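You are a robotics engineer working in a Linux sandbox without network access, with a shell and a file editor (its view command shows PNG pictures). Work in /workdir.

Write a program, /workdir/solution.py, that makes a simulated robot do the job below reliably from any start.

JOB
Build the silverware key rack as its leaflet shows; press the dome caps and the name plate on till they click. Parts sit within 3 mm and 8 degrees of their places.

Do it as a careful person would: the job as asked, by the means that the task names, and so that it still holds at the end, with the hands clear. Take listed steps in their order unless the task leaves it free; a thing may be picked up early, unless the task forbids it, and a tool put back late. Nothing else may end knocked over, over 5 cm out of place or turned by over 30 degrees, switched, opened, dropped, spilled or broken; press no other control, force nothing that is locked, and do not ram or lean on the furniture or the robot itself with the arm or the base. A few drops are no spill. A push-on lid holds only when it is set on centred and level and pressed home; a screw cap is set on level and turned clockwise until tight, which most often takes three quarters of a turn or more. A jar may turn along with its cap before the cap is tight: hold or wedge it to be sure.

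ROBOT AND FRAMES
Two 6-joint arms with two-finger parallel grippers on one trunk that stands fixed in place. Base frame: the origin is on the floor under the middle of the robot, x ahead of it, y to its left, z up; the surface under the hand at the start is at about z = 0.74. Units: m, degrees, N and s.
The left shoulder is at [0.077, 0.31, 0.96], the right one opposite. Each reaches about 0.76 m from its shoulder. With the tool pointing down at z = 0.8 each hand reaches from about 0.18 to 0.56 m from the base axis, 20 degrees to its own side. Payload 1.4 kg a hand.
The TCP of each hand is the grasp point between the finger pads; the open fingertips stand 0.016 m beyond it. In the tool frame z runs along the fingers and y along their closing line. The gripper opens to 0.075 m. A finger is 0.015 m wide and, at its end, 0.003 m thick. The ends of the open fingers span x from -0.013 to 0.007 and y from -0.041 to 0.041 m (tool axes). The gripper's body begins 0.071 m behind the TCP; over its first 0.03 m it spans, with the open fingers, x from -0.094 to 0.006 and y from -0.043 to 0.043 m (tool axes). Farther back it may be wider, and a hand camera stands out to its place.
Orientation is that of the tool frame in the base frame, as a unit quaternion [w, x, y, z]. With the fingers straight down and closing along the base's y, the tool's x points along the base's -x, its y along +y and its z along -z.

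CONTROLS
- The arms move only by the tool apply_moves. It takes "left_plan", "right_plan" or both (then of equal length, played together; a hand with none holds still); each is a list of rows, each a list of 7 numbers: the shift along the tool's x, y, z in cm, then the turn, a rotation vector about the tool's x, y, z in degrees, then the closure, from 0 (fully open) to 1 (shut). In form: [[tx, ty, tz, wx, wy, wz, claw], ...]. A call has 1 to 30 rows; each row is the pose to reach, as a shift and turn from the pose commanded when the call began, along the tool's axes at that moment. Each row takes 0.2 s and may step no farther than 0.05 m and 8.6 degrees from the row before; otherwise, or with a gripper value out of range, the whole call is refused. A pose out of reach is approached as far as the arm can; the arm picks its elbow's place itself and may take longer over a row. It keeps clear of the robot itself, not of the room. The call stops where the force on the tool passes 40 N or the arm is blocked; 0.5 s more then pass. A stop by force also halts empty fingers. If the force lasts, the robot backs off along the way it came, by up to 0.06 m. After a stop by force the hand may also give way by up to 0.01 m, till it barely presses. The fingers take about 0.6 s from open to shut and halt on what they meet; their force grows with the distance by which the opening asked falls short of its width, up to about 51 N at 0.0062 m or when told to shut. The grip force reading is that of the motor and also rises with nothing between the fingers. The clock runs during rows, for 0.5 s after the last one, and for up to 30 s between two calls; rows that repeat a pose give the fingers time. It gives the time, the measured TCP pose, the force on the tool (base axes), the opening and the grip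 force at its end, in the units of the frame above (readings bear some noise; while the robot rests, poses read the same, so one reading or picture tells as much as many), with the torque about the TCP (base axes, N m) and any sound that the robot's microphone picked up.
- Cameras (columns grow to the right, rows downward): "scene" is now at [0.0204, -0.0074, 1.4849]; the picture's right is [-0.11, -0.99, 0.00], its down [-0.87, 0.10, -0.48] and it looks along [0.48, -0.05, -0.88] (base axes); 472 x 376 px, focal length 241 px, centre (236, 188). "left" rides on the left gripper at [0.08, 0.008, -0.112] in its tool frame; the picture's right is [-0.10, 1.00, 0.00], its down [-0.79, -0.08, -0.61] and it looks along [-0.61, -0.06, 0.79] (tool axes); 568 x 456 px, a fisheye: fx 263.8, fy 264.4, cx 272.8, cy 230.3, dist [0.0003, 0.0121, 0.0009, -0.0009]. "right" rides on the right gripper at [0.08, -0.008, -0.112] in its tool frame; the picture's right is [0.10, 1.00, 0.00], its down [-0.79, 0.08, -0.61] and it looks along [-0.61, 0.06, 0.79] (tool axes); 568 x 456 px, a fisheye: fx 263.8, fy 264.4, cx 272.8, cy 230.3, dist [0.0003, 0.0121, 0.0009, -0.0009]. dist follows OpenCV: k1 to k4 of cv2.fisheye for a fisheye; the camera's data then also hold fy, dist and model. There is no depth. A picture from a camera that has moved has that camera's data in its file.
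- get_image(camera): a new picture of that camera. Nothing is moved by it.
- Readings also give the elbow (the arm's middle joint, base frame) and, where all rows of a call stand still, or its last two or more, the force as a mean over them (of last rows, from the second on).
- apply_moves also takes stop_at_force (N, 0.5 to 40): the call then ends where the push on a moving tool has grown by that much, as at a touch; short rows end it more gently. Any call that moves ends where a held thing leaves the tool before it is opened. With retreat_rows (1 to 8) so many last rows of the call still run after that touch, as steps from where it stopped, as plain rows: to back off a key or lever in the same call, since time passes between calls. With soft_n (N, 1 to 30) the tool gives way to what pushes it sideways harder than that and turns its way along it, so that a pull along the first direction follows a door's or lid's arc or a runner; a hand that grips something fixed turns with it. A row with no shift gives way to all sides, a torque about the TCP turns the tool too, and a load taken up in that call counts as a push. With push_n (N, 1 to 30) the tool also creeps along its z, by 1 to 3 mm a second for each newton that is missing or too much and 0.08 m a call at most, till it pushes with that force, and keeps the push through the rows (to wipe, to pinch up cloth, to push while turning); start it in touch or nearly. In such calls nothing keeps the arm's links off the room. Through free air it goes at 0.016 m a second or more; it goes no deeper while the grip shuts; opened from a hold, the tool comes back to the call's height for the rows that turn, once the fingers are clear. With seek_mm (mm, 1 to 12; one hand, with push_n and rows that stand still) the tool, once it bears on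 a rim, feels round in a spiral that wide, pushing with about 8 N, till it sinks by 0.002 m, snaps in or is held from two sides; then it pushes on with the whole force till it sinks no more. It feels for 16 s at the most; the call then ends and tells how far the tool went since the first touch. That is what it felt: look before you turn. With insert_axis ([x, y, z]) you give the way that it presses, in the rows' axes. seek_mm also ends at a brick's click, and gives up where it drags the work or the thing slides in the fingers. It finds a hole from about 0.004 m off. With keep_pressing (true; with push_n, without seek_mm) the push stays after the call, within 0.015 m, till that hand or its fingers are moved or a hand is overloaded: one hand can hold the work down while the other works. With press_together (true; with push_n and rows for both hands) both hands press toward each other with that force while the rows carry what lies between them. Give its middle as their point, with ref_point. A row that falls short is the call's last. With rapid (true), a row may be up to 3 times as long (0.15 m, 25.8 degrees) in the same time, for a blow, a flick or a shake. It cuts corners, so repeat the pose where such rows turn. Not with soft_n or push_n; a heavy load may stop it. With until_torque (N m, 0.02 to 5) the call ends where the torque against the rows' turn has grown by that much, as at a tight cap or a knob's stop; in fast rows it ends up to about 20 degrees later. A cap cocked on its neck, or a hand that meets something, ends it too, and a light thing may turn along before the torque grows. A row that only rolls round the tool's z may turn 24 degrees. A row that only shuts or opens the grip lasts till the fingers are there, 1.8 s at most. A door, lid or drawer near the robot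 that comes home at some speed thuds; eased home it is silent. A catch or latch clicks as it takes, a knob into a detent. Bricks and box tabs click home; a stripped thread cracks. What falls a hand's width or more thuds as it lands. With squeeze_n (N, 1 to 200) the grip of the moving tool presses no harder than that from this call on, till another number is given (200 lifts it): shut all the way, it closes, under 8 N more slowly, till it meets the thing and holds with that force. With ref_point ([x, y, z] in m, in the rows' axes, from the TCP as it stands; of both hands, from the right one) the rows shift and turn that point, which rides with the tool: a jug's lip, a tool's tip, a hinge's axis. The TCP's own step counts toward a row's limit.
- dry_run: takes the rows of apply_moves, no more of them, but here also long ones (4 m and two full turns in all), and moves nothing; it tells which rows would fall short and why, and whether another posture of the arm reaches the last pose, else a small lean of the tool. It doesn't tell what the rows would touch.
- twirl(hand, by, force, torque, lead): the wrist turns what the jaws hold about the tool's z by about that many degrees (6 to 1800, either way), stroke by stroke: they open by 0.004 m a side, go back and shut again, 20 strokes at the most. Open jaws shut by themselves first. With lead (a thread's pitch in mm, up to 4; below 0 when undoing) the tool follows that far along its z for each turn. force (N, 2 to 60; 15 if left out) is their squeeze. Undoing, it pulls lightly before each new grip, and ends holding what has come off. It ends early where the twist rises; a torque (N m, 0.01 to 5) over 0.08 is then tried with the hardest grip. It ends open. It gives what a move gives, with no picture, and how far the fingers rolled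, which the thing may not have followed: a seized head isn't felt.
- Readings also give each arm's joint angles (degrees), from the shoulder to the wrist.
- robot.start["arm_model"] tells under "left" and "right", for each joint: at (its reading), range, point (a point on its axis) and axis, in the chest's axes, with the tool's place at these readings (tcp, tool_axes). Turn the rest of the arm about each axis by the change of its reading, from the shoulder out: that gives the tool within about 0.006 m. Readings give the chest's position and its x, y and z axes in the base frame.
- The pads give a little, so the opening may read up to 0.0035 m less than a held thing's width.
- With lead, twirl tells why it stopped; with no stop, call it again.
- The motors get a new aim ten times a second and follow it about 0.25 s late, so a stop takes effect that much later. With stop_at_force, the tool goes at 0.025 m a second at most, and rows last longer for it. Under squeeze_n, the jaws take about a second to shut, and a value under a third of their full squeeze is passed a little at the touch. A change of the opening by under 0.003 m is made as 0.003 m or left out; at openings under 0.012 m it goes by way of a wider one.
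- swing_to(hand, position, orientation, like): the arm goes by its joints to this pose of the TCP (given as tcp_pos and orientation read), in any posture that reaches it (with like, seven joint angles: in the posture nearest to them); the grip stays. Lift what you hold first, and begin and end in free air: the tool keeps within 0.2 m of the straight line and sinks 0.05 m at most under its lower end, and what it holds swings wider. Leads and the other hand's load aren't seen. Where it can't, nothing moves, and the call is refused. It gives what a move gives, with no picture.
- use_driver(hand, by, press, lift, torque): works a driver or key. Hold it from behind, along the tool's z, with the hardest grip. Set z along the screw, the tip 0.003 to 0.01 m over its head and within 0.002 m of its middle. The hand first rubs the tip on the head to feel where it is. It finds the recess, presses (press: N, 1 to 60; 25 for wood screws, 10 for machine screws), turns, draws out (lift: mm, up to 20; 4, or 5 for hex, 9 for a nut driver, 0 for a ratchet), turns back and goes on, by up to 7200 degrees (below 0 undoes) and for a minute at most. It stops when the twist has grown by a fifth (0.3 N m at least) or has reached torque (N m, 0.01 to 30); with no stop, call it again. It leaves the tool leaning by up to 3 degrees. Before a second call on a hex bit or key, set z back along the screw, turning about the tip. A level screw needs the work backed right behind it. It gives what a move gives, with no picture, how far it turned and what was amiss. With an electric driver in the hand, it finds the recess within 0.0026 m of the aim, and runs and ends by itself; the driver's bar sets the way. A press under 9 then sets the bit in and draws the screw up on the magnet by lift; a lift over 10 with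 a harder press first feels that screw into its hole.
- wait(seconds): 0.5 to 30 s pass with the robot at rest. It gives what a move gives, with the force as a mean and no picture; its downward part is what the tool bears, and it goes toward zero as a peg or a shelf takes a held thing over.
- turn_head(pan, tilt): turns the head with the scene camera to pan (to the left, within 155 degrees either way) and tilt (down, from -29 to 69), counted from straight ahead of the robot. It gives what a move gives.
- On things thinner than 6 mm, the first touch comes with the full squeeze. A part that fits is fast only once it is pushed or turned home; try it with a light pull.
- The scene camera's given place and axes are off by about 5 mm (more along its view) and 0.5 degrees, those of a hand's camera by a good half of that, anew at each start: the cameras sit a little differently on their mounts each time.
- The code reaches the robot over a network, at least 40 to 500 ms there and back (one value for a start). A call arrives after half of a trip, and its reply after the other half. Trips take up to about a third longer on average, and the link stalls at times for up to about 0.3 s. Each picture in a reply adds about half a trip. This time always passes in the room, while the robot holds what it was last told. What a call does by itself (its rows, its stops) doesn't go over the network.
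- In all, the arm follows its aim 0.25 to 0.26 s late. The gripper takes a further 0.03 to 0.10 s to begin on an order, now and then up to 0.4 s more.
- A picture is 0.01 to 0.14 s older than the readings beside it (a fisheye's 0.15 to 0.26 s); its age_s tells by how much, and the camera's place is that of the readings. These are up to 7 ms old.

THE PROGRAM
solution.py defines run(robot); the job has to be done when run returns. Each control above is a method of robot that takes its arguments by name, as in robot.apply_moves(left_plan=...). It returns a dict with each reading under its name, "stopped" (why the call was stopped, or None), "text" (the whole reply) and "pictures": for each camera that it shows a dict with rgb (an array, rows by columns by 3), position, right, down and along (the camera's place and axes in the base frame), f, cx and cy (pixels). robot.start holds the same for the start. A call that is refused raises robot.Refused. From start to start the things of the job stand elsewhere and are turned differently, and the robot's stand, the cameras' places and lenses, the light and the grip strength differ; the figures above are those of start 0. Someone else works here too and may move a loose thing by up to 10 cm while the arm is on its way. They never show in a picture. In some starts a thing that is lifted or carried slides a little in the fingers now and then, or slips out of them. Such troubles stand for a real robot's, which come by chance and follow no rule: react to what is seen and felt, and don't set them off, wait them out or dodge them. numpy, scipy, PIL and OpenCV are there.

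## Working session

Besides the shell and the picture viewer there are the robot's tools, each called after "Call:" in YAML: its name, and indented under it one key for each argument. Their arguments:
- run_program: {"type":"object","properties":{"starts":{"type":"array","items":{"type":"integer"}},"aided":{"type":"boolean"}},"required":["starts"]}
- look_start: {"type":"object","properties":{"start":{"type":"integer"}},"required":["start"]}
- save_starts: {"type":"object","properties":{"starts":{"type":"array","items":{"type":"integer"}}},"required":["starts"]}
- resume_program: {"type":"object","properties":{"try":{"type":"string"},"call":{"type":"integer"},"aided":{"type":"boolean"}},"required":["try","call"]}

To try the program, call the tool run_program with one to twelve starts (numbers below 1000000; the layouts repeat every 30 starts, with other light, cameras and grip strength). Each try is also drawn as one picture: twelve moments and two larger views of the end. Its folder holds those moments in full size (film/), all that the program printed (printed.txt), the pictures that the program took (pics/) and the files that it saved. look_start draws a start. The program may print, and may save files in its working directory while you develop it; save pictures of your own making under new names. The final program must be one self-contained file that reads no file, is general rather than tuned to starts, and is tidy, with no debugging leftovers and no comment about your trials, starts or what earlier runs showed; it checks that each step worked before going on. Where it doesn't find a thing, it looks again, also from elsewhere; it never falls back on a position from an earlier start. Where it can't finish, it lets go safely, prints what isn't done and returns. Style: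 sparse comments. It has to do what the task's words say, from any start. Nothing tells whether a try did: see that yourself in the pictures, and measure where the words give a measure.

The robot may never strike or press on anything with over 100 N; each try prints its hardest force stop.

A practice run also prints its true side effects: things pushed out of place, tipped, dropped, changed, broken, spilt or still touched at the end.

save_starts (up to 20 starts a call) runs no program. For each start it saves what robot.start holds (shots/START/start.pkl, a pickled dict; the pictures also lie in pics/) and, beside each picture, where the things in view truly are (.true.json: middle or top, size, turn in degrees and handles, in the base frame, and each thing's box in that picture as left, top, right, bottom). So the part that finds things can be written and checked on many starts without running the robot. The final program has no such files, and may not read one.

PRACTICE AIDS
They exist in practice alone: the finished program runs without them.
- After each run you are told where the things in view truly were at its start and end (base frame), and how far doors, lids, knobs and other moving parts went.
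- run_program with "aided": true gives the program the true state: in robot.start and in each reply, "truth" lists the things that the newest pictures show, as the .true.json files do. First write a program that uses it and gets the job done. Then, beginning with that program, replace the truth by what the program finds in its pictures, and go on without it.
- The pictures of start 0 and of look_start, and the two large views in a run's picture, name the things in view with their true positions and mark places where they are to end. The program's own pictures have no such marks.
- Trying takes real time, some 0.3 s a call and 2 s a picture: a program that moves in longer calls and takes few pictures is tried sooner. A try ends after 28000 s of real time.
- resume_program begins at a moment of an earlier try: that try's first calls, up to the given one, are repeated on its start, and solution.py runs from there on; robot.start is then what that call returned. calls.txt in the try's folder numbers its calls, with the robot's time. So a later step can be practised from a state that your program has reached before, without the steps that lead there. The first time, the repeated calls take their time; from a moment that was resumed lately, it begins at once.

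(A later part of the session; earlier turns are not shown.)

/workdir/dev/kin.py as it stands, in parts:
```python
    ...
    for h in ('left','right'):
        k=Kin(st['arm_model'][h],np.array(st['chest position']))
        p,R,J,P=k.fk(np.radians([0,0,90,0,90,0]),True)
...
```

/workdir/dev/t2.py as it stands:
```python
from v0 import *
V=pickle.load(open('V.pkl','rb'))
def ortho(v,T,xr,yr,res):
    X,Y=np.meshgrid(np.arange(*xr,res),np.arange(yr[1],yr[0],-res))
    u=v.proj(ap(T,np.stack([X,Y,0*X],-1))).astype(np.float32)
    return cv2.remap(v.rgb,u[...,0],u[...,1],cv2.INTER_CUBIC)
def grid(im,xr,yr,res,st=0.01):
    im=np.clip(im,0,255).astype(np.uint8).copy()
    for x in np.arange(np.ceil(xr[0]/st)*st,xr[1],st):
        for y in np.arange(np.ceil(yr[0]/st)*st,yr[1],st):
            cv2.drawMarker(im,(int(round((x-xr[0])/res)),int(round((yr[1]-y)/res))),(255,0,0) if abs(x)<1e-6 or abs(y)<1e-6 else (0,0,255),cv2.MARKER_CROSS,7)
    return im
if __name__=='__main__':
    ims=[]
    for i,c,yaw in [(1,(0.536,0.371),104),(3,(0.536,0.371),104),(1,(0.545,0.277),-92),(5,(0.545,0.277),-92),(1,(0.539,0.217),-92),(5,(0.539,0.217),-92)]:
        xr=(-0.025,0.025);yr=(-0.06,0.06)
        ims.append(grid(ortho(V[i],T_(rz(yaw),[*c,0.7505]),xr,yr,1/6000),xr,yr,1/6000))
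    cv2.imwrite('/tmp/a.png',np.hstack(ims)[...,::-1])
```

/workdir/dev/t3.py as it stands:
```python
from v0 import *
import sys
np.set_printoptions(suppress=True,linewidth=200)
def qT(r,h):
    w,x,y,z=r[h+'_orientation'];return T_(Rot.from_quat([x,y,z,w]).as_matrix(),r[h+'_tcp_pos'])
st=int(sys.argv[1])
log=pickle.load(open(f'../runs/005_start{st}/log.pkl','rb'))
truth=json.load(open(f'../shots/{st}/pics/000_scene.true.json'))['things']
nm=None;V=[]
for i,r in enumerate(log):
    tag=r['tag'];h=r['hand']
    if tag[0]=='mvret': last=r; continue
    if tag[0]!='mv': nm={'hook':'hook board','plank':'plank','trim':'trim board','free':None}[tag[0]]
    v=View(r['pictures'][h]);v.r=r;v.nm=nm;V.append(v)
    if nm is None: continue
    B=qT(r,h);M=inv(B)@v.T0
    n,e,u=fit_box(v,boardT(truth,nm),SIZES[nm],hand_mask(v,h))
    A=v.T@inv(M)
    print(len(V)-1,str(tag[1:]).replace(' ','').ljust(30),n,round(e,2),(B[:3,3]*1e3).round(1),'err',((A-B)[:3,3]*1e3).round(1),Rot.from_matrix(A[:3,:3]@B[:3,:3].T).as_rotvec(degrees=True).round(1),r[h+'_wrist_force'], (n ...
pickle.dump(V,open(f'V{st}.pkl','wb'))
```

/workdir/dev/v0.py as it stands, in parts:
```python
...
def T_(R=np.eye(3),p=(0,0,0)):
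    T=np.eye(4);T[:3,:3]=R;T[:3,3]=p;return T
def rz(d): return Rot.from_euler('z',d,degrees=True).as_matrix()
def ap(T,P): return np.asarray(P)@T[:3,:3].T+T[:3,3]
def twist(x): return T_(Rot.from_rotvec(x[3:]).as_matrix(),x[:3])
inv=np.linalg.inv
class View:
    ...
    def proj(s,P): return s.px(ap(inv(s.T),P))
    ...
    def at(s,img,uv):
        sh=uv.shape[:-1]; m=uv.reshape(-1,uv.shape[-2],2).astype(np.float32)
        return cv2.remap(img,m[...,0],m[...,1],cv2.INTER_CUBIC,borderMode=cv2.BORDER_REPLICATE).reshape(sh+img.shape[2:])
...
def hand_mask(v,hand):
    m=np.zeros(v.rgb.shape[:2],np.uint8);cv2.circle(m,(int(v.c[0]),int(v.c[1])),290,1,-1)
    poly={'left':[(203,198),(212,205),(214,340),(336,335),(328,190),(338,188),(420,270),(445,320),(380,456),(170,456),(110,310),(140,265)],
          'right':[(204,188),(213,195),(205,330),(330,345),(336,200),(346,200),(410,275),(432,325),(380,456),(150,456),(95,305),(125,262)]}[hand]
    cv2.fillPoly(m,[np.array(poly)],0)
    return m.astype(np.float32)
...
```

```bash
cd /workdir/dev; cat > k2.py <<'EOF'
import numpy as np
from scipy.spatial.transform import Rotation as Rot
from v0 import T_,inv,twist
Q0=np.radians([0,0,90,0,90,0])
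class Kin:
    def __init__(s, m, chest):
        idx=[0,1,3,4,5,6]
        s.at=np.radians(np.array(m['at'])[idx]); s.rng=np.radians(np.array(m['range'])[idx])
        s.pt=np.array(m['point'])[idx]+chest; s.ax=np.array(m['axis'])[idx]
        s.ax/=np.linalg.norm(s.ax,axis=1)[:,None]
        s.T0=T_(Rot.from_matrix(np.array(m['tool_axes']).T).as_matrix(),np.array(m['tcp'])+chest)
    def fk(s,q,jac=False):
        R=np.eye(3);t=np.zeros(3);A=[];P=[]
        rs=Rot.from_rotvec(s.ax*(q-s.at)[:,None]).as_matrix()
        for a,p,r in zip(s.ax,s.pt,rs):
            A.append(R@a);P.append(R@p+t)
            t=t+R@(p-r@p);R=R@r
        T=T_(R,t)@s.T0
        if jac:
            A=np.array(A);P=np.array(P)
            return T,np.vstack([np.cross(A,T[:3,3]-P).T,A.T]),P
        return T
    def ik(s,T,q):
        q=q.copy()
        for i in range(60):
            C,J,_=s.fk(q,True)
            e=np.r_[T[:3,3]-C[:3,3],0.2*Rot.from_matrix(T[:3,:3]@C[:3,:3].T).as_rotvec()]
            if np.linalg.norm(e)<1e-5: break
            J[3:]*=0.2
            dq=np.linalg.solve(J.T@J+1e-5*np.eye(6),J.T@e)
            dq*=min(1,0.4/np.abs(dq).max())
            q=np.clip(q+dq,s.rng[:,0],s.rng[:,1])
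        return q,np.linalg.norm(e)
def qT(r,h):
    w,x,y,z=r[h+'_orientation'];return T_(Rot.from_quat([x,y,z,w]).as_matrix(),r[h+'_tcp_pos'])
def jq(r,h): return np.radians(np.array(r[h+'_joint angles'])[[0,1,3,4,5,6]])
D=np.diag([-1.,1,-1])
def pose(hand,p,lean,roll=0,side=0):
    sy=0.3 if hand=='left' else -0.3
    az=np.arctan2(p[1]-sy,p[0]-0.06)
    return T_(Rot.from_euler('z',az).as_matrix()@Rot.from_euler('yx',[-lean,side],degrees=True).as_matrix()@Rot.from_euler('z',roll,degrees=True).as_matrix()@D,p)
EOF
cat > t4.py <<'EOF'
from k2 import *
import pickle,sys
np.set_printoptions(suppress=True,linewidth=200,precision=2)
st=int(sys.argv[1])
log=pickle.load(open(f'../runs/005_start{st}/log.pkl','rb'))
s=pickle.load(open(f'../shots/{st}/start.pkl','rb'))
K={h:Kin(s['arm_model'][h],np.array([0,0,.96])) for h in ('left','right')}
prev=None
for r in log:
    tag=r['tag'];h=r['hand']
    if tag[0]=='mvret' or h=='left': continue
    if tag[0]=='mv': C=C@twist(np.r_[np.array(tag[1][:3])/100,0,0,0])
    else: C=pose(h,*tag[1:])
    q=jq(r,h); qc,e=K[h].ik(C,q); qm,_=K[h].ik(qT(r,h),q)
    if tag[0]=='free':break
    print(str(tag[1:]).replace(' ','').ljust(30),'cmd-meas',np.degrees(qc-qm),'step',np.degrees(qm-prev) if tag[0]=='mv' else np.degrees(qm-q))
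    prev=qm
EOF
python3 t4.py 4 | head -45;  python3 t4.py 10 | head -29
```

```text
([0.42,-0.1,0.9],0,0,0)        cmd-meas [-0.07  1.34 -1.2   0.92  0.44  0.53] step [ 0.02 -0.02  0.04 -0.08 -0.04 -0.03]
([0.42,-0.1,0.83],0,0,0)       cmd-meas [-0.15  0.54 -0.02 -0.29  0.42  0.34] step [-0.    0.06 -0.02  0.03 -0.01  0.05]
([0.42,-0.1,0.83],0,90,0)      cmd-meas [ 0.11 -1.3   0.59 -0.5   0.46 -0.43] step [ 0.04  0.03 -0.02  0.   -0.06 -0.06]
([0.42,-0.1,0.83],0,-90,0)     cmd-meas [-0.11 -1.51  0.43 -0.34  0.37  0.58] step [-0.04  0.01  0.08 -0.07 -0.07 -0.09]
([0.42,-0.1,0.83],30,0,0)      cmd-meas [ 0.11 -1.38  0.69 -0.85  0.4  -0.62] step [ 0.03 -0.04  0.13 -0.16 -0.1   0.02]
([0.48,-0.05,0.81],20,0,0)     cmd-meas [ 0.29  1.12 -0.98  0.64  0.35 -0.48] step [-0.04  0.04 -0.1   0.08 -0.05 -0.02]
([0.48,-0.05,0.81],20,60,0)    cmd-meas [-0.1  -1.71  0.66 -0.84  0.47 -0.72] step [-0.03 -0.01  0.03 -0.06  0.08  0.04]
([0.48,-0.05,0.81],20,-60,0)   cmd-meas [-0.03 -1.58  0.14 -0.2  -0.76  0.5 ] step [-0.03 -0.06  0.08 -0.12  0.01 -0.03]
([0.48,-0.12,0.81],0,0,0)      cmd-meas [-0.05  1.13 -0.46  0.23  0.39 -0.76] step [-0.06  0.12 -0.14  0.02  0.01  0.06]
([0.48,-0.12,0.81],0,110,0)    cmd-meas [ 0.02 -1.67  0.62 -0.55  0.37 -0.71] step [ 0.03  0.17 -0.2   0.12  0.04  0.06]
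([0.48,-0.12,0.81],0,-110,0)   cmd-meas [-0.15 -1.71  0.58 -0.48  0.29  0.79] step [ 0.01 -0.01  0.08 -0.06  0.01  0.07]
([0.48,-0.12,0.81],40,0,0)     cmd-meas [ 0.08 -1.54  0.64 -0.98  0.33 -0.66] step [ 0.01  0.04  0.01 -0.07  0.06  0.06]
([0.44,-0.1,0.81],0,0,0)       cmd-meas [ 0.18  1.27 -1.19  0.81  0.25 -0.29] step [-0.02  0.1  -0.1   0.01  0.05 -0.01]
([0.2,0,0,0,0,0,0],)           cmd-meas [ 0.19  0.8  -0.29  0.52  0.34 -0.28] step [-0.01 -0.05  0.08 -0.16 -0.08 -0.01]
([0.2,0,0,0,0,0,0],)           cmd-meas [ 0.18  0.14  0.61 -0.09  0.31 -0.29] step [0.01 0.14 0.05 0.16 0.03 0.01]
([0.2,0,0,0,0,0,0],)           cmd-meas [ 0.16 -0.2   0.08 -0.27  0.33 -0.31] step [ 0.02 -0.16  1.46 -0.24 -0.03  0.02]
([0.2,0,0,0,0,0,0],)           cmd-meas [ 0.11 -0.6   0.14 -0.17  0.28 -0.35] step [ 0.05 -0.1   0.88 -0.53  0.06  0.05]
([0.2,0,0,0,0,0,0],)           cmd-meas [ 0.15 -1.16  0.5  -0.45  0.28 -0.32] step [-0.04  0.06  0.55 -0.14  0.   -0.04]
([-0.2,0,0,0,0,0,0],)          cmd-meas [ 0.1  -0.76 -0.26 -0.23  0.19 -0.22] step [ 0.04  0.1  -0.16  0.2   0.08 -0.09]
([-0.2,0,0,0,0,0,0],)          cmd-meas [ 0.08 -0.14 -1.19  0.33  0.25 -0.24] step [ 0.02 -0.12  0.01 -0.14 -0.06  0.02]
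([-0.2,0,0,0,0,0,0],)          cmd-meas [ 0.04  0.33 -1.08  0.67  0.14 -0.31] step [ 0.04  0.03 -1.05  0.1   0.11  0.07]
([-0.2,0,0,0,0,0,0],)          cmd-meas [ 0.06  0.86 -1.03  0.81  0.19 -0.3 ] step [-0.02 -0.01 -1.    0.3  -0.06 -0.02]
([-0.2,0,0,0,0,0,0],)          cmd-meas [ 0.05  1.31 -1.56  0.99  0.17 -0.3 ] step [ 0.01  0.06 -0.44  0.27  0.03  0.01]
([-0.2,0,0,0,0,0,0],)          cmd-meas [ 0.03  1.61 -1.47  0.97  0.2  -0.3 ] step [ 0.02  0.23 -1.08  0.48 -0.03 -0.  ]
([-0.2,0,0,0,0,0,0],)          cmd-meas [ 0.05  1.65 -1.41  0.87  0.2  -0.28] step [-0.02  0.5  -1.07  0.57 -0.   -0.02]
([-0.2,0,0,0,0,0,0],)          cmd-meas [ 0.04  1.72 -1.44  0.94  0.17 -0.29] step [ 0.01  0.48 -1.    0.41  0.03  0.01]
([0.2,0,0,0,0,0,0],)           cmd-meas [ 0.02  1.16 -0.4   0.57  0.14 -0.31] step [ 0.02  0.01 -0.01 -0.11  0.03  0.02]
([0.2,0,0,0,0,0,0],)           cmd-meas [ 0.02  0.41  0.59 -0.25  0.17 -0.33] step [-0.    0.22  0.01  0.35 -0.03  0.03]
([0.2,0,0,0,0,0,0],)           cmd-meas [ 0.03  0.01  0.51 -0.46  0.22 -0.33] step [-0.   -0.13  1.07 -0.24 -0.06 -0.  ]
([0,0.2,0,0,0,0,0],)           cmd-meas [ 0.19 -0.07  0.58 -0.57  0.25 -0.02] step [ 0.07  0.08 -0.07  0.11 -0.03 -0.06]
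([0,0.2,0,0,0,0,0],)           cmd-meas [ 0.27  0.15  0.15 -0.25  0.22  0.17] step [ 0.17 -0.21  0.42 -0.32  0.03  0.06]
([0,0.2,0,0,0,0,0],)           cmd-meas [ 0.23  0.04  0.33 -0.43  0.25  0.38] step [ 0.28  0.11 -0.18  0.18 -0.03  0.03]
([0,0.2,0,0,0,0,0],)           cmd-meas [ 0.25  0.07  0.08 -0.34  0.17  0.51] step [ 0.22 -0.01  0.24 -0.09  0.08  0.11]
([0,0.2,0,0,0,0,0],)           cmd-meas [ 0.25  0.07  0.1  -0.36  0.17  0.51] step [ 0.24  0.01 -0.04  0.03 -0.    0.24]
([0,-0.2,0,0,0,0,0],)          cmd-meas [ 0.05  0.06  0.07 -0.32  0.17  0.31] step [-0.04  0.    0.05 -0.05  0.   -0.04]
([0,-0.2,0,0,0,0,0],)          cmd-meas [-0.08  0.07  0.08 -0.34  0.17  0.07] step [-0.12 -0.02  0.01  0.01  0.   -0.01]
([0,-0.2,0,0,0,0,0],)          cmd-meas [-0.23  0.13 -0.04 -0.28  0.17 -0.22] step [-0.09 -0.07  0.12 -0.06  0.    0.05]
([0,-0.2,0,0,0,0,0],)          cmd-meas [-0.36  0.05  0.04 -0.28  0.17 -0.35] step [-0.11  0.07 -0.07 -0.01  0.   -0.11]
([0,-0.2,0,0,0,0,0],)          cmd-meas [-0.35  0.    0.1  -0.41  0.2  -0.46] step [-0.25  0.04 -0.06  0.13 -0.03 -0.14]
([0,-0.2,0,0,0,0,0],)          cmd-meas [-0.32 -0.06  0.19 -0.44  0.19 -0.54] step [-0.27  0.06 -0.1   0.03  0.   -0.16]
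([0,-0.2,0,0,0,0,0],)          cmd-meas [-0.37 -0.    0.12 -0.42  0.19 -0.59] step [-0.19 -0.05  0.07 -0.02  0.   -0.19]
([0,-0.2,0,0,0,0,0],)          cmd-meas [-0.34 -0.03  0.1  -0.37  0.19 -0.55] step [-0.28  0.04  0.   -0.04  0.   -0.28]
([0,0.2,0,0,0,0,0],)           cmd-meas [-0.12 -0.05  0.1  -0.36  0.19 -0.34] step [ 0.03  0.01  0.01 -0.02 -0.    0.03]
([0,0.2,0,0,0,0,0],)           cmd-meas [-0.03 -0.01  0.1  -0.4   0.19 -0.13] step [ 0.15 -0.04  0.01  0.03 -0.    0.04]
([0,0.2,0,0,0,0,0],)           cmd-meas [ 0.12 -0.01  0.04 -0.33  0.19  0.02] step [ 0.09  0.    0.07 -0.07 -0.    0.09]
([0.42,-0.1,0.9],0,0,0)        cmd-meas [-0.13  1.14 -1.27  0.81  0.3   0.47] step [-0.02 -0.13  0.23 -0.17 -0.    0.13]
([0.42,-0.1,0.83],0,0,0)       cmd-meas [-0.18  0.41  0.22 -0.32  0.28  0.42] step [ 0.02 -0.03  0.04 -0.03  0.02  0.07]
([0.42,-0.1,0.83],0,90,0)      cmd-meas [-0.02 -1.43  0.75 -0.59  0.31 -0.57] step [-0.02  0.04 -0.08  0.    0.09 -0.03]
([0.42,-0.1,0.83],0,-90,0)     cmd-meas [-0.07 -1.3   0.13  0.01  0.41  0.63] step [-0.09 -0.    0.08 -0.01 -0.11 -0.03]
([0.42,-0.1,0.83],30,0,0)      cmd-meas [ 0.11 -1.38  0.79 -0.87  0.1  -0.78] step [-0.07 -0.04  0.02 -0.02  0.    0.07]
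([0.48,-0.05,0.81],20,0,0)     cmd-meas [ 0.19  1.11 -1.02  0.76  0.19 -0.45] step [-0.03 -0.06  0.14 -0.13  0.01 -0.06]
([0.48,-0.05,0.81],20,60,0)    cmd-meas [ 0.03 -1.5   0.42 -0.48  0.64 -0.85] step [-0.06 -0.04  0.08 -0.01  0.01  0.08]
([0.48,-0.05,0.81],20,-60,0)   cmd-meas [ 0.04 -1.43  0.18 -0.25 -0.51  0.89] step [ 0.   -0.01  0.13 -0.06 -0.13 -0.12]
([0.48,-0.12,0.81],0,0,0)      cmd-meas [-0.07  1.37 -1.51  0.84  0.55 -0.68] step [-0.04 -0.15  0.23 -0.19 -0.05 -0.03]
([0.48,-0.12,0.81],0,110,0)    cmd-meas [ 0.11 -1.53  0.65 -0.46  0.42 -0.73] step [ 0.04  0.01 -0.12  0.14 -0.02 -0.02]
([0.48,-0.12,0.81],0,-110,0)   cmd-meas [-0.25 -1.39  0.15 -0.01  0.36  0.44] step [-0.   -0.04  0.11 -0.12 -0.06  0.01]
([0.48,-0.12,0.81],40,0,0)     cmd-meas [ 0.23 -1.38  0.98 -1.28  0.2  -0.7 ] step [-0.04 -0.03 -0.04 -0.05 -0.11 -0.  ]
([0.44,-0.1,0.81],0,0,0)       cmd-meas [-0.01  0.98 -0.73  0.31  0.33 -0.36] step [ 0.06  0.08 -0.26  0.22  0.07 -0.04]
([0.2,0,0,0,0,0,0],)           cmd-meas [ 0.    0.54  0.13  0.02  0.42 -0.35] step [-0.01 -0.08  0.11 -0.16 -0.08 -0.01]
([0.2,0,0,0,0,0,0],)           cmd-meas [ 0.02  0.04  1.03 -0.38  0.42 -0.33] step [-0.02 -0.02  0.05 -0.04 -0.   -0.02]
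([0.2,0,0,0,0,0,0],)           cmd-meas [-0.02 -0.46  0.97 -0.65  0.39 -0.37] step [ 0.04 -0.    1.01 -0.17  0.03  0.04]
([0.2,0,0,0,0,0,0],)           cmd-meas [-0.03 -0.96  0.76 -0.64  0.45 -0.38] step [ 0.01  0.    1.13 -0.44 -0.06  0.01]
([0.2,0,0,0,0,0,0],)           cmd-meas [ 0.   -1.29  0.51 -0.41  0.42 -0.32] step [-0.03 -0.16  1.17 -0.64  0.03 -0.06]
([-0.2,0,0,0,0,0,0],)          cmd-meas [ 0.01 -0.86 -0.3  -0.14  0.44 -0.31] step [-0.01  0.07 -0.1   0.15 -0.03 -0.01]
([-0.2,0,0,0,0,0,0],)          cmd-meas [-0.05 -0.34 -0.89  0.26  0.36 -0.4 ] step [ 0.06 -0.02 -0.34  0.03  0.08  0.09]
([-0.2,0,0,0,0,0,0],)          cmd-meas [-0.01  0.2  -1.15  0.71  0.42 -0.36] step [-0.04 -0.03 -0.67 -0.01 -0.05 -0.03]
([-0.2,0,0,0,0,0,0],)          cmd-meas [-0.    0.7  -1.07  0.59  0.42 -0.36] step [-0.01  0.01 -1.04  0.55  0.   -0.01]
([-0.2,0,0,0,0,0,0],)          cmd-meas [-0.04  1.08 -0.7   0.42  0.39 -0.4 ] step [ 0.04  0.13 -1.34  0.62  0.03  0.04]
([-0.2,0,0,0,0,0,0],)          cmd-meas [-0.02  1.57 -1.38  0.73  0.36 -0.38] step [-0.02  0.04 -0.31  0.15  0.03 -0.02]
([-0.2,0,0,0,0,0,0],)          cmd-meas [ 0.05  1.49 -1.33  0.64  0.39 -0.31] step [-0.07  0.62 -1.06  0.55 -0.03 -0.07]
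([-0.2,0,0,0,0,0,0],)          cmd-meas [ 0.06  1.45 -1.34  0.69  0.39 -0.3 ] step [-0.01  0.58 -1.02  0.43 -0.   -0.01]
([0.2,0,0,0,0,0,0],)           cmd-meas [ 0.02  0.94 -0.35  0.33  0.36 -0.34] step [ 0.04 -0.03  0.04 -0.12  0.03  0.04]
([0.2,0,0,0,0,0,0],)           cmd-meas [ 0.01  0.43  0.12 -0.13  0.25 -0.34] step [ 0.01 -0.03  0.53 -0.01  0.11  0.01]
([0.2,0,0,0,0,0,0],)           cmd-meas [-0.   -0.01 -0.03 -0.23  0.31 -0.35] step [ 0.01 -0.09  1.14 -0.35 -0.06  0.01]
```

```bash
cd /workdir/dev; python3 t3.py 10 >/dev/null; cat > t5.py <<'EOF'
from k2 import *
from v0 import View,ap
import pickle,sys
from scipy.optimize import least_squares
np.set_printoptions(suppress=True,linewidth=200,precision=2)
for st in (4,10):
  V=pickle.load(open(f'V{st}.pkl','rb'))
  s=pickle.load(open(f'../shots/{st}/start.pkl','rb'))
  for h,ids in (('left',[0,1,2,3,5,7,8,9]),('right',list(range(17,30))+[34,42,50,58,78,79,80,81,82])):
    K=Kin(s['arm_model'][h],np.array([0,0,.96]))
    vs=[V[i] for i in ids]
    M=inv(qT(vs[0].r,h))@vs[0].T0
    qs=[K.ik(v.T0@inv(M),jq(v.r,h))[0] for v in vs]
    def grav(q):
        T,J,P=K.fk(q,True); A=J[3:].T
        ms=[(1.5,(P[1]+P[2])/2,1),(1.2,(P[2]+P[3])/2,2),(0.5,P[3],2),(0.4,P[4],3),(0.8,ap(T,[-0.04,0,-0.11]),5)]
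        return np.array([sum(np.cross(c-P[j],[0,0,-9.81*m])@A[j] for m,c,l in ms if l>=j) for j in range(6)])
    G=[grav(q) for q in qs]
    def res(x,pri=True):
        out=[]
        for v,q,g in zip(vs,qs,G):
            C=K.fk(q+x[:6]+x[6:12]*g)@twist(x[12:18])@M
            b=x[18:21] if v.nm!='trim board' else x[21:24]
            c=T_(p=v.T[:3,3]*[1,1,0]*0+[0.5,-0.35 if v.nm=='trim board' else (-0.07 if h=='right' else 0.25),0])
            Wt=c@twist(np.r_[b[:2],0,0,0,b[2]])@inv(c)@v.T
            A=Wt@inv(M);B=C@inv(M)
            out.append(np.r_[(A-B)[:3,3]*1e3,Rot.from_matrix(A[:3,:3]@B[:3,:3].T).as_rotvec(degrees=True)*4])
        out=np.array(out)
        if not pri: return out
        return np.r_[out.ravel(),x[:6]/0.1,x[6:12]/0.005,x[12:15]/0.004,x[15:18]/0.01,x[18:24]/np.array([5e-4,5e-4,0.005]*2)]
    x=least_squares(res,np.zeros(24),x_scale=0.01).x
    print(st,h,'off',np.degrees(x[:6]),'comp deg/Nm',np.degrees(x[6:12]),'mount',x[12:15]*1e3,np.degrees(x[15:18]))
    r=res(x,False);r[:,3:]/=4;print(' rms',np.sqrt((r**2).mean(0)),'max',np.abs(r).max(0))
EOF
python3 t5.py
```

```text
4 left off [-0.01 -5.98  3.44 -7.61 -1.44 -2.13] comp deg/Nm [ 0.    0.19  0.61 -0.38  0.06 -0.  ] mount [ 1.82  0.36 -6.62] [-0.02 -0.05  0.02]
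 rms [3.44 1.83 1.63 0.22 0.61 0.14] max [8.1  3.68 2.78 0.35 1.58 0.33]
4 right off [ 0.85  1.51  0.05  1.99  1.28 -7.3 ] comp deg/Nm [-0.   -0.06 -0.28 -0.04 -0.02  0.  ] mount [ 1.3  -0.2  -6.83] [ 0.05 -0.76 -0.07]
 rms [2.22 1.57 2.76 0.51 0.71 0.2 ] max [4.7  3.34 5.62 1.28 1.52 0.36]
10 left off [ 1.07 -5.43  3.44 -7.41  3.33  6.26] comp deg/Nm [ 0.    0.16  0.53 -0.36  0.08 -0.  ] mount [ 0.6   2.34 -9.82] [ 0.19 -0.45 -0.1 ]
 rms [2.9  2.85 1.29 0.32 0.55 0.15] max [7.55 5.48 3.28 0.51 1.45 0.31]
10 right off [-0.05 -0.14  2.81  1.49  0.08 -1.33] comp deg/Nm [-0.    0.03 -0.7   0.71 -0.02 -0.  ] mount [-3.14 -0.99  0.46] [ 0.18 -0.2   0.  ]
 rms [1.84 1.67 2.92 0.53 1.17 0.55] max [3.82 6.   6.47 1.57 4.44 2.27]
```

```bash
cd /workdir/dev; python3 - <<'EOF'
from v0 import *
V=pickle.load(open('V4.pkl','rb'))
ims=[]
for i in (10,12,13,15,83,85,86,88):
    v=V[i]; im=np.clip(v.rgb*1.8,0,255).astype(np.uint8)[170:370,110:430]
    im=cv2.resize(im,None,fx=1.45,fy=1.45,interpolation=cv2.INTER_CUBIC)
    cv2.putText(im,f"{i} {v.r[v.r['hand']+'_grip_width']}",(5,15),0,0.5,(255,255,0))
    ims.append(im)
a=np.vstack([np.hstack(ims[:4]),np.hstack(ims[4:])])
ims=[cv2.resize(np.clip(V[i].rgb,0,255).astype(np.uint8)[20:260,110:430],(464,348),interpolation=cv2.INTER_CUBIC) for i in (4,5,6,7,8,9,79,80)]
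a=np.vstack([a,np.hstack(ims[:4]),np.hstack(ims[4:])])
cv2.imwrite('/tmp/a.png',a[...,::-1])
EOF
```

```text
(no output)
```

View /tmp/a.png

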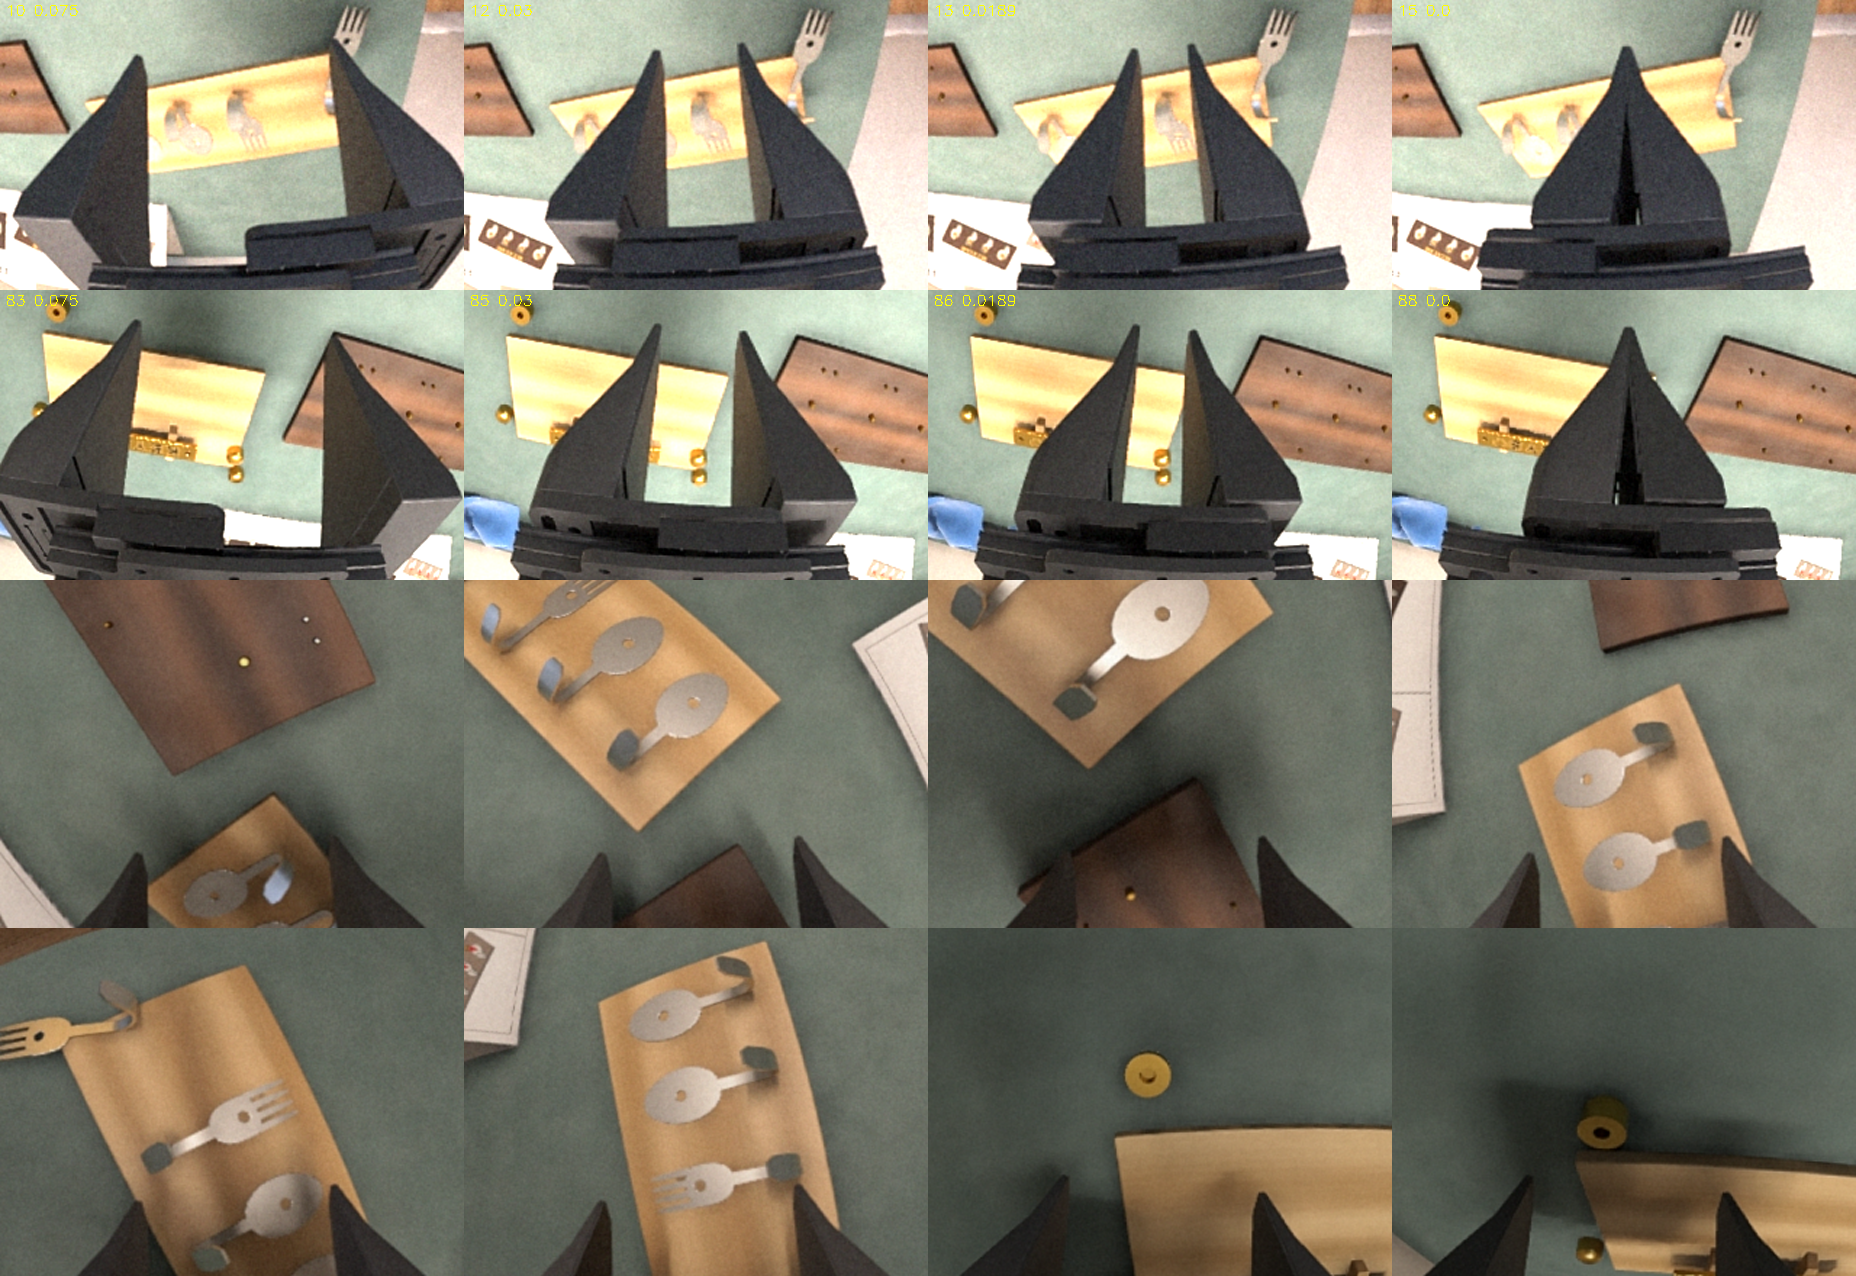

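```bash
cd /workdir/dev; cat > t6.py <<'EOF'
from v0 import *
from k2 import qT
from t2 import ortho,grid
ims=[]
for st,i,sg in ((4,10,-1),(4,83,1),(10,10,-1),(10,83,1)):
    v=pickle.load(open(f'V{st}.pkl','rb'))[i]; v.T=inv(qT(v.r,v.r['hand']))@v.T0
    print(v.T.round(4))
    v.rgb=v.rgb*2.2
    xr=(-0.09,0.02);yr=(-0.03,0.08)
    T=T_(np.array([[1,0,0],[0,0,1],[0,-1,0.]]),[0,sg*0.0375,0])
    ims.append(grid(ortho(v,T,xr,yr,1/4000),xr,yr,1/4000))
a=np.hstack(ims)
V=pickle.load(open('V4.pkl','rb'))
ims=[]
for i in (22,25,26,27):
    xr=(-0.15,0.15);yr=(-0.07,0.07)
    ims.append(grid(ortho(V[i],T_(rz(-93),[0.465,-0.063,0.758]),xr,yr,0.3/880),xr,yr,0.3/880,0.05)[:410,:880])
b=np.vstack([np.hstack(ims[:2]),np.hstack(ims[2:])])
cv2.imwrite('/tmp/a.png',np.vstack([a[:,:1760],b])[...,::-1])
EOF
python3 t6.py
```

```text
[[-9.770e-02 -7.873e-01 -6.087e-01  7.950e-02]
 [ 9.952e-01 -7.710e-02 -6.000e-02  8.300e-03]
 [ 3.000e-04 -6.117e-01  7.911e-01 -1.110e-01]
 [ 0.000e+00  0.000e+00  0.000e+00  1.000e+00]]
[[ 0.0977 -0.7864 -0.61    0.0799]
 [ 0.9952  0.078   0.0588 -0.0075]
 [ 0.0013 -0.6128  0.7902 -0.1109]
 [ 0.      0.      0.      1.    ]]
[[-1.004e-01 -7.859e-01 -6.101e-01  7.990e-02]
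 [ 9.949e-01 -7.880e-02 -6.220e-02  7.300e-03]
 [ 8.000e-04 -6.132e-01  7.899e-01 -1.107e-01]
 [ 0.000e+00  0.000e+00  0.000e+00  1.000e+00]]
[[ 0.0958 -0.7872 -0.6092  0.0796]
 [ 0.9954  0.0749  0.0597 -0.0082]
 [-0.0013 -0.6121  0.7908 -0.1112]
 [ 0.      0.      0.      1.    ]]
```

View /tmp/a.png

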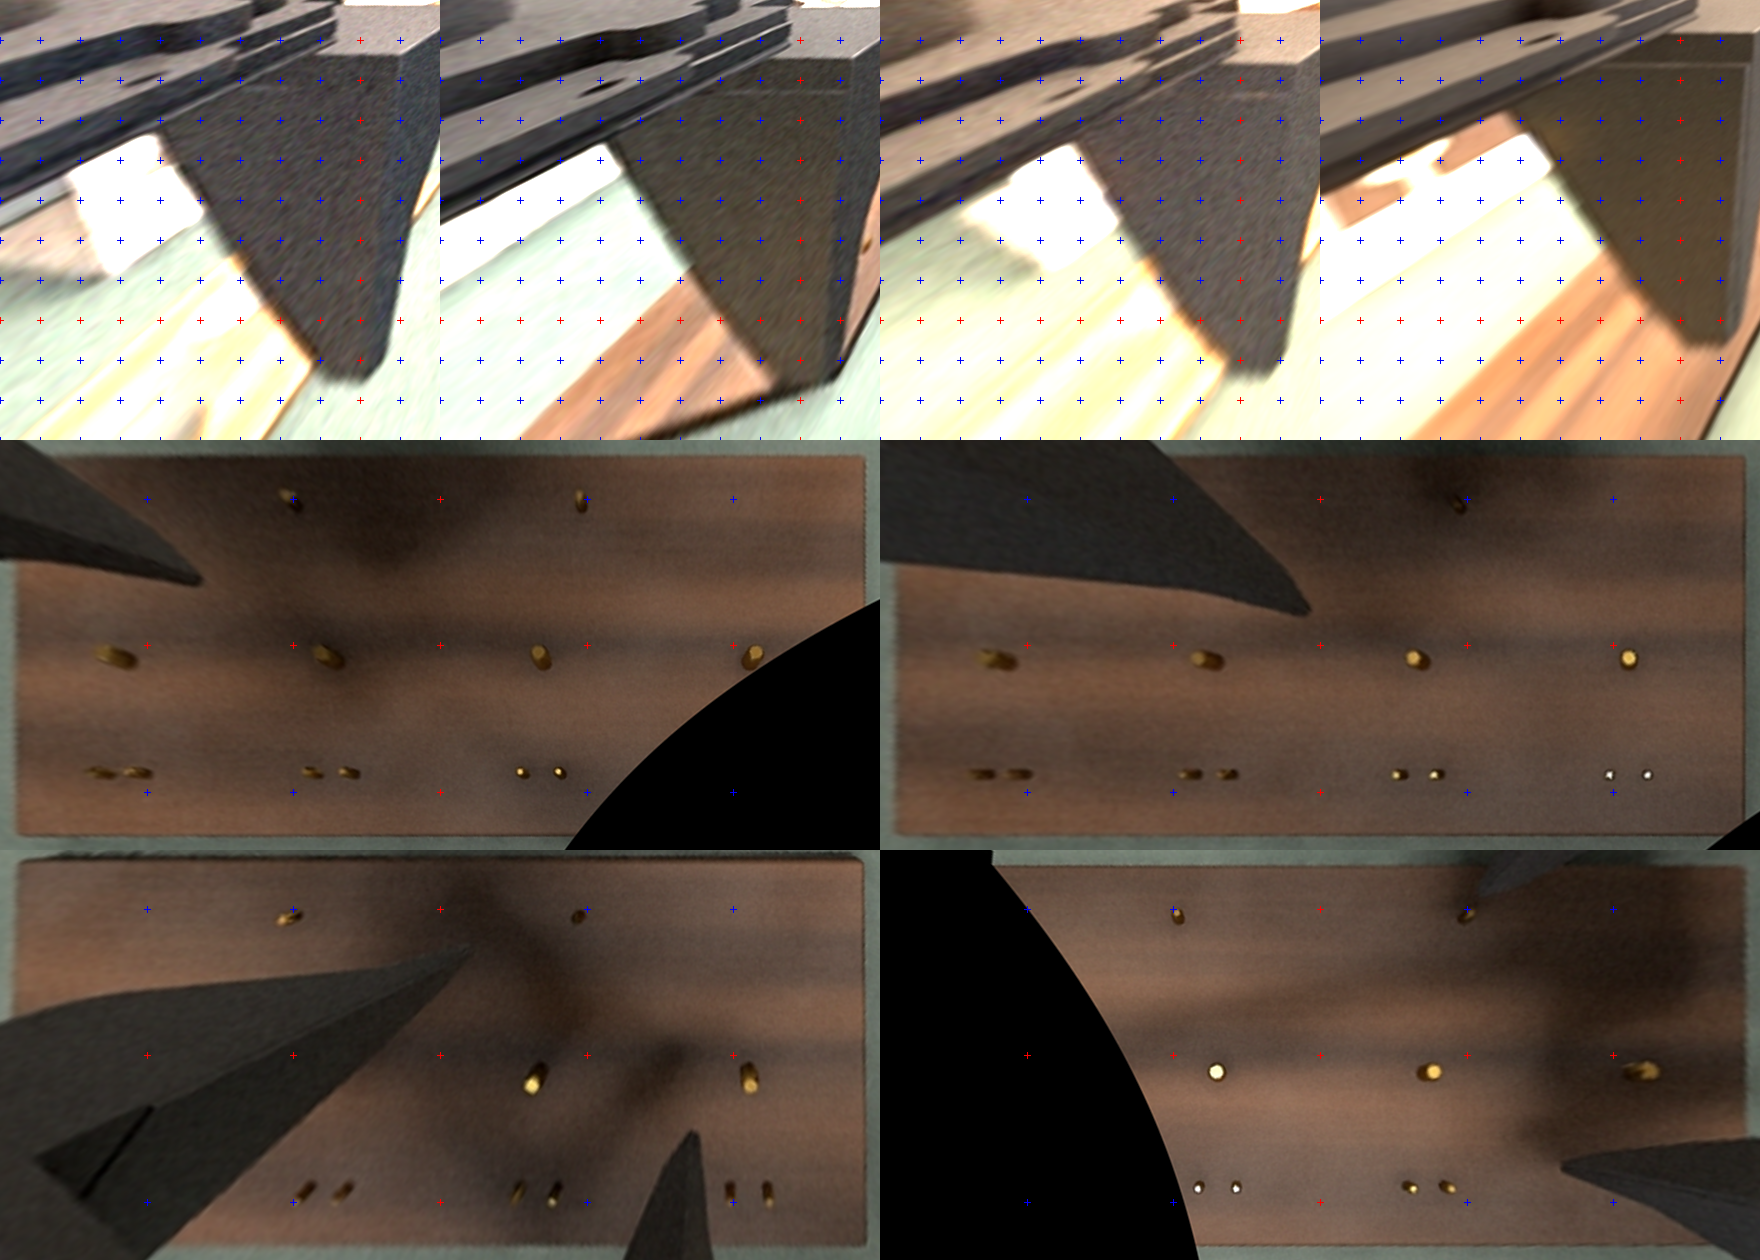

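```bash
cd /workdir/dev; cat > pf.py <<'EOF'
from v0 import *
from scipy.optimize import least_squares
np.set_printoptions(suppress=True,linewidth=200,precision=2)
def search(v,u,n,L):
    if not hasattr(v,'sm'): v.sm=cv2.GaussianBlur(v.rgb,(0,0),0.6)
    s=np.arange(-L-1,L+1.01,0.25)
    c=v.at(v.sm,u[:,None]+s[None,:,None]*n[:,None])
    g=np.linalg.norm(c[:,4:]-c[:,:-4],axis=-1); s=s[2:-2]
    pk=(g[:,1:-1]>=g[:,2:])&(g[:,1:-1]>g[:,:-2])
    sc=np.sqrt(g[:,1:-1])*pk*np.exp(-0.5*(s[1:-1]/L)**2*2)
    j=sc.argmax(1)+1;i=np.arange(len(j))
    a,b,cc=g[i,j-1],g[i,j],g[i,j+1]
    return s[j]+0.25*np.clip(0.5*(a-cc)/np.minimum(a-2*b+cc,-1e-6),-1,1),b*(sc.max(1)>0)
def pfit(model,x,views,sched=(4,3,2,2,1.5,1.5),prior=None,gmin=6):
    x=np.array(x,float);x0=x.copy()
    for L in sched:
        obs=[]
        for k,v in enumerate(views):
            P,D,W=model(x,k,v)
            u=v.proj(P);t=v.proj(P+1e-4*D)-u;t/=np.linalg.norm(t,axis=1)[:,None];n=np.c_[-t[:,1],t[:,0]]
            d,g=search(v,u,n,L); m=v.at(hand_mask(v,v.r['hand']),u[None])[0]>0.5
            m&=(u[:,1]>3)
            obs.append((n,(u*n).sum(1)+d,W*m*np.clip(g/gmin-1,0,1)))
        def f(x): return np.concatenate([((v.proj(model(x,k,v)[0])*n).sum(1)-t)*w for k,(v,(n,t,w)) in enumerate(zip(views,obs))]+[(x-x0)*(0.1 if prior is None else prior)])
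        r=least_squares(f,x,loss='cauchy',f_scale=L/4,max_nfev=15);x=r.x
    print('med',np.median(np.abs(r.fun[r.fun!=0])))
    return x
def overlay(model,x,views,out='/tmp/a.png',size=300,cols=6,half=None):
    ims=[]
    for k,v in enumerate(views):
        u=v.proj(model(x,k,v)[0]);c=(u.min(0)+u.max(0))/2;h=half or (u.max(0)-u.min(0)).max()/2+5;s=size/2/h
        M=np.array([[s,0,size/2-s*c[0]],[0,s,size/2-s*c[1]]])
        im=np.clip(cv2.warpAffine(v.rgb*1.3,M,(size,size),flags=cv2.INTER_CUBIC),0,255).astype(np.uint8)
        for p in u@M[:,:2].T+M[:,2]: cv2.circle(im,(int(round(p[0])),int(round(p[1]))),0,(0,0,255),-1)
        ims.append(im)
    while len(ims)%cols: ims.append(ims[0]*0)
    cv2.imwrite(out,np.vstack([np.hstack(ims[i:i+cols]) for i in range(0,len(ims),cols)])[...,::-1])
EOF
cat > t7.py <<'EOF'
from pf import *
V4=pickle.load(open('V4.pkl','rb'));V10=pickle.load(open('V10.pkl','rb'))
items=[(V4,(0.535,0.223),-81),(V4,(0.545,0.164),-81),(V10,(0.533,0.208),-97),(V10,(0.526,0.148),-96)]
views=[];own=[]
for j,(V,c,y) in enumerate(items):
    for i in (0,1,3,5,7,8,9): views.append(V[i]);own.append(j)
NP=17
def model(x,k,v):
    t,a,b,yc,rh,wn,y0,R,th,Ls,w1,w2,w3,w4,w5,_,_=x[:NP]; j=own[k]; d=x[NP+3*j:NP+3*j+3]
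    V,c,y=items[j]; T=T_(rz(y),[*c,0.748])@T_(rz(d[2]),[d[0]/1e3,0.0195+d[1]/1e3,0]); eye=ap(inv(T),v.T[:3,3])*1e3
    P=[];D=[];W=[]
    an=np.radians(np.arange(-70,251,8)); P.append(np.c_[a*np.cos(an),yc+b*np.sin(an),an*0+t]);D.append(np.c_[-a*np.sin(an),b*np.cos(an),an*0]/20)
    an=np.radians(np.arange(0,360,30)); P.append(np.c_[rh*np.cos(an),rh*np.sin(an),an*0+t]);D.append(-np.c_[-np.sin(an),np.cos(an),an*0])
    ys=np.linspace(-31,-46,6)
    for s in(-1,1): P.append(np.c_[ys*0+s*wn,ys,ys*0+t]);D.append(np.tile([0,s,0],(6,1)))
    ph=np.r_[np.linspace(0.1,1,12),np.ones(6)]*np.radians(th); ex=np.r_[np.zeros(12),np.linspace(1/6,1,6)]*Ls
    tg=np.c_[ph*0,-np.cos(ph),np.sin(ph)];nn=np.c_[ph*0,np.sin(ph),np.cos(ph)]
    C=np.array([0,-y0,R+t/2])-R*nn+ex[:,None]*tg
    hw=np.interp(np.arange(18),[0,5,9,13,15,17],[wn,w1,w2,w3,w4,w5])
    sd=np.sign(((eye-C)*nn).sum(1))[:,None]
    for s in(-1,1): P.append(C+sd*nn*t/2+s*hw[:,None]*[1,0,0]);D.append(-s*tg*sd)
    xs=np.linspace(-3,3,4);P.append(C[-1]+sd[-1]*nn[-1]*t/2+xs[:,None]*[1,0,0]);D.append(np.tile([1,0,0],(4,1)))
    P=np.vstack(P);D=np.vstack(D)
    return ap(T,P/1e3),D@T[:3,:3].T,np.ones(len(P))
x=np.r_[2.5,18.5,28,-1,3.75,4,48,17,130,17,5,6,7,7,5,0,0,np.zeros(12)]
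x=pfit(model,x,views,(5,4,3,3,2,2,1.5))
print(dict(zip('t,a,b,yc,rh,wn,y0,R,th,Ls,w1,w2,w3,w4,w5'.split(','),x.round(2).tolist())),x[NP:])
overlay(model,x,views[:18])
EOF
python3 t7.py
```

```text
med 0.31714673915834624
{'t': 2.31, 'a': 18.31, 'b': 27.09, 'yc': -0.74, 'rh': 3.69, 'wn': 3.57, 'y0': 46.94, 'R': 17.51, 'th': 133.97, 'Ls': 14.38, 'w1': 5.21, 'w2': 6.21, 'w3': 6.82, 'w4': 6.61, 'w5': 4.82} [ 0.39  0.01  0.1   0.77 -0.67 -0.03  0.36  0.47  0.92  0.48  1.14 -0.17]
```

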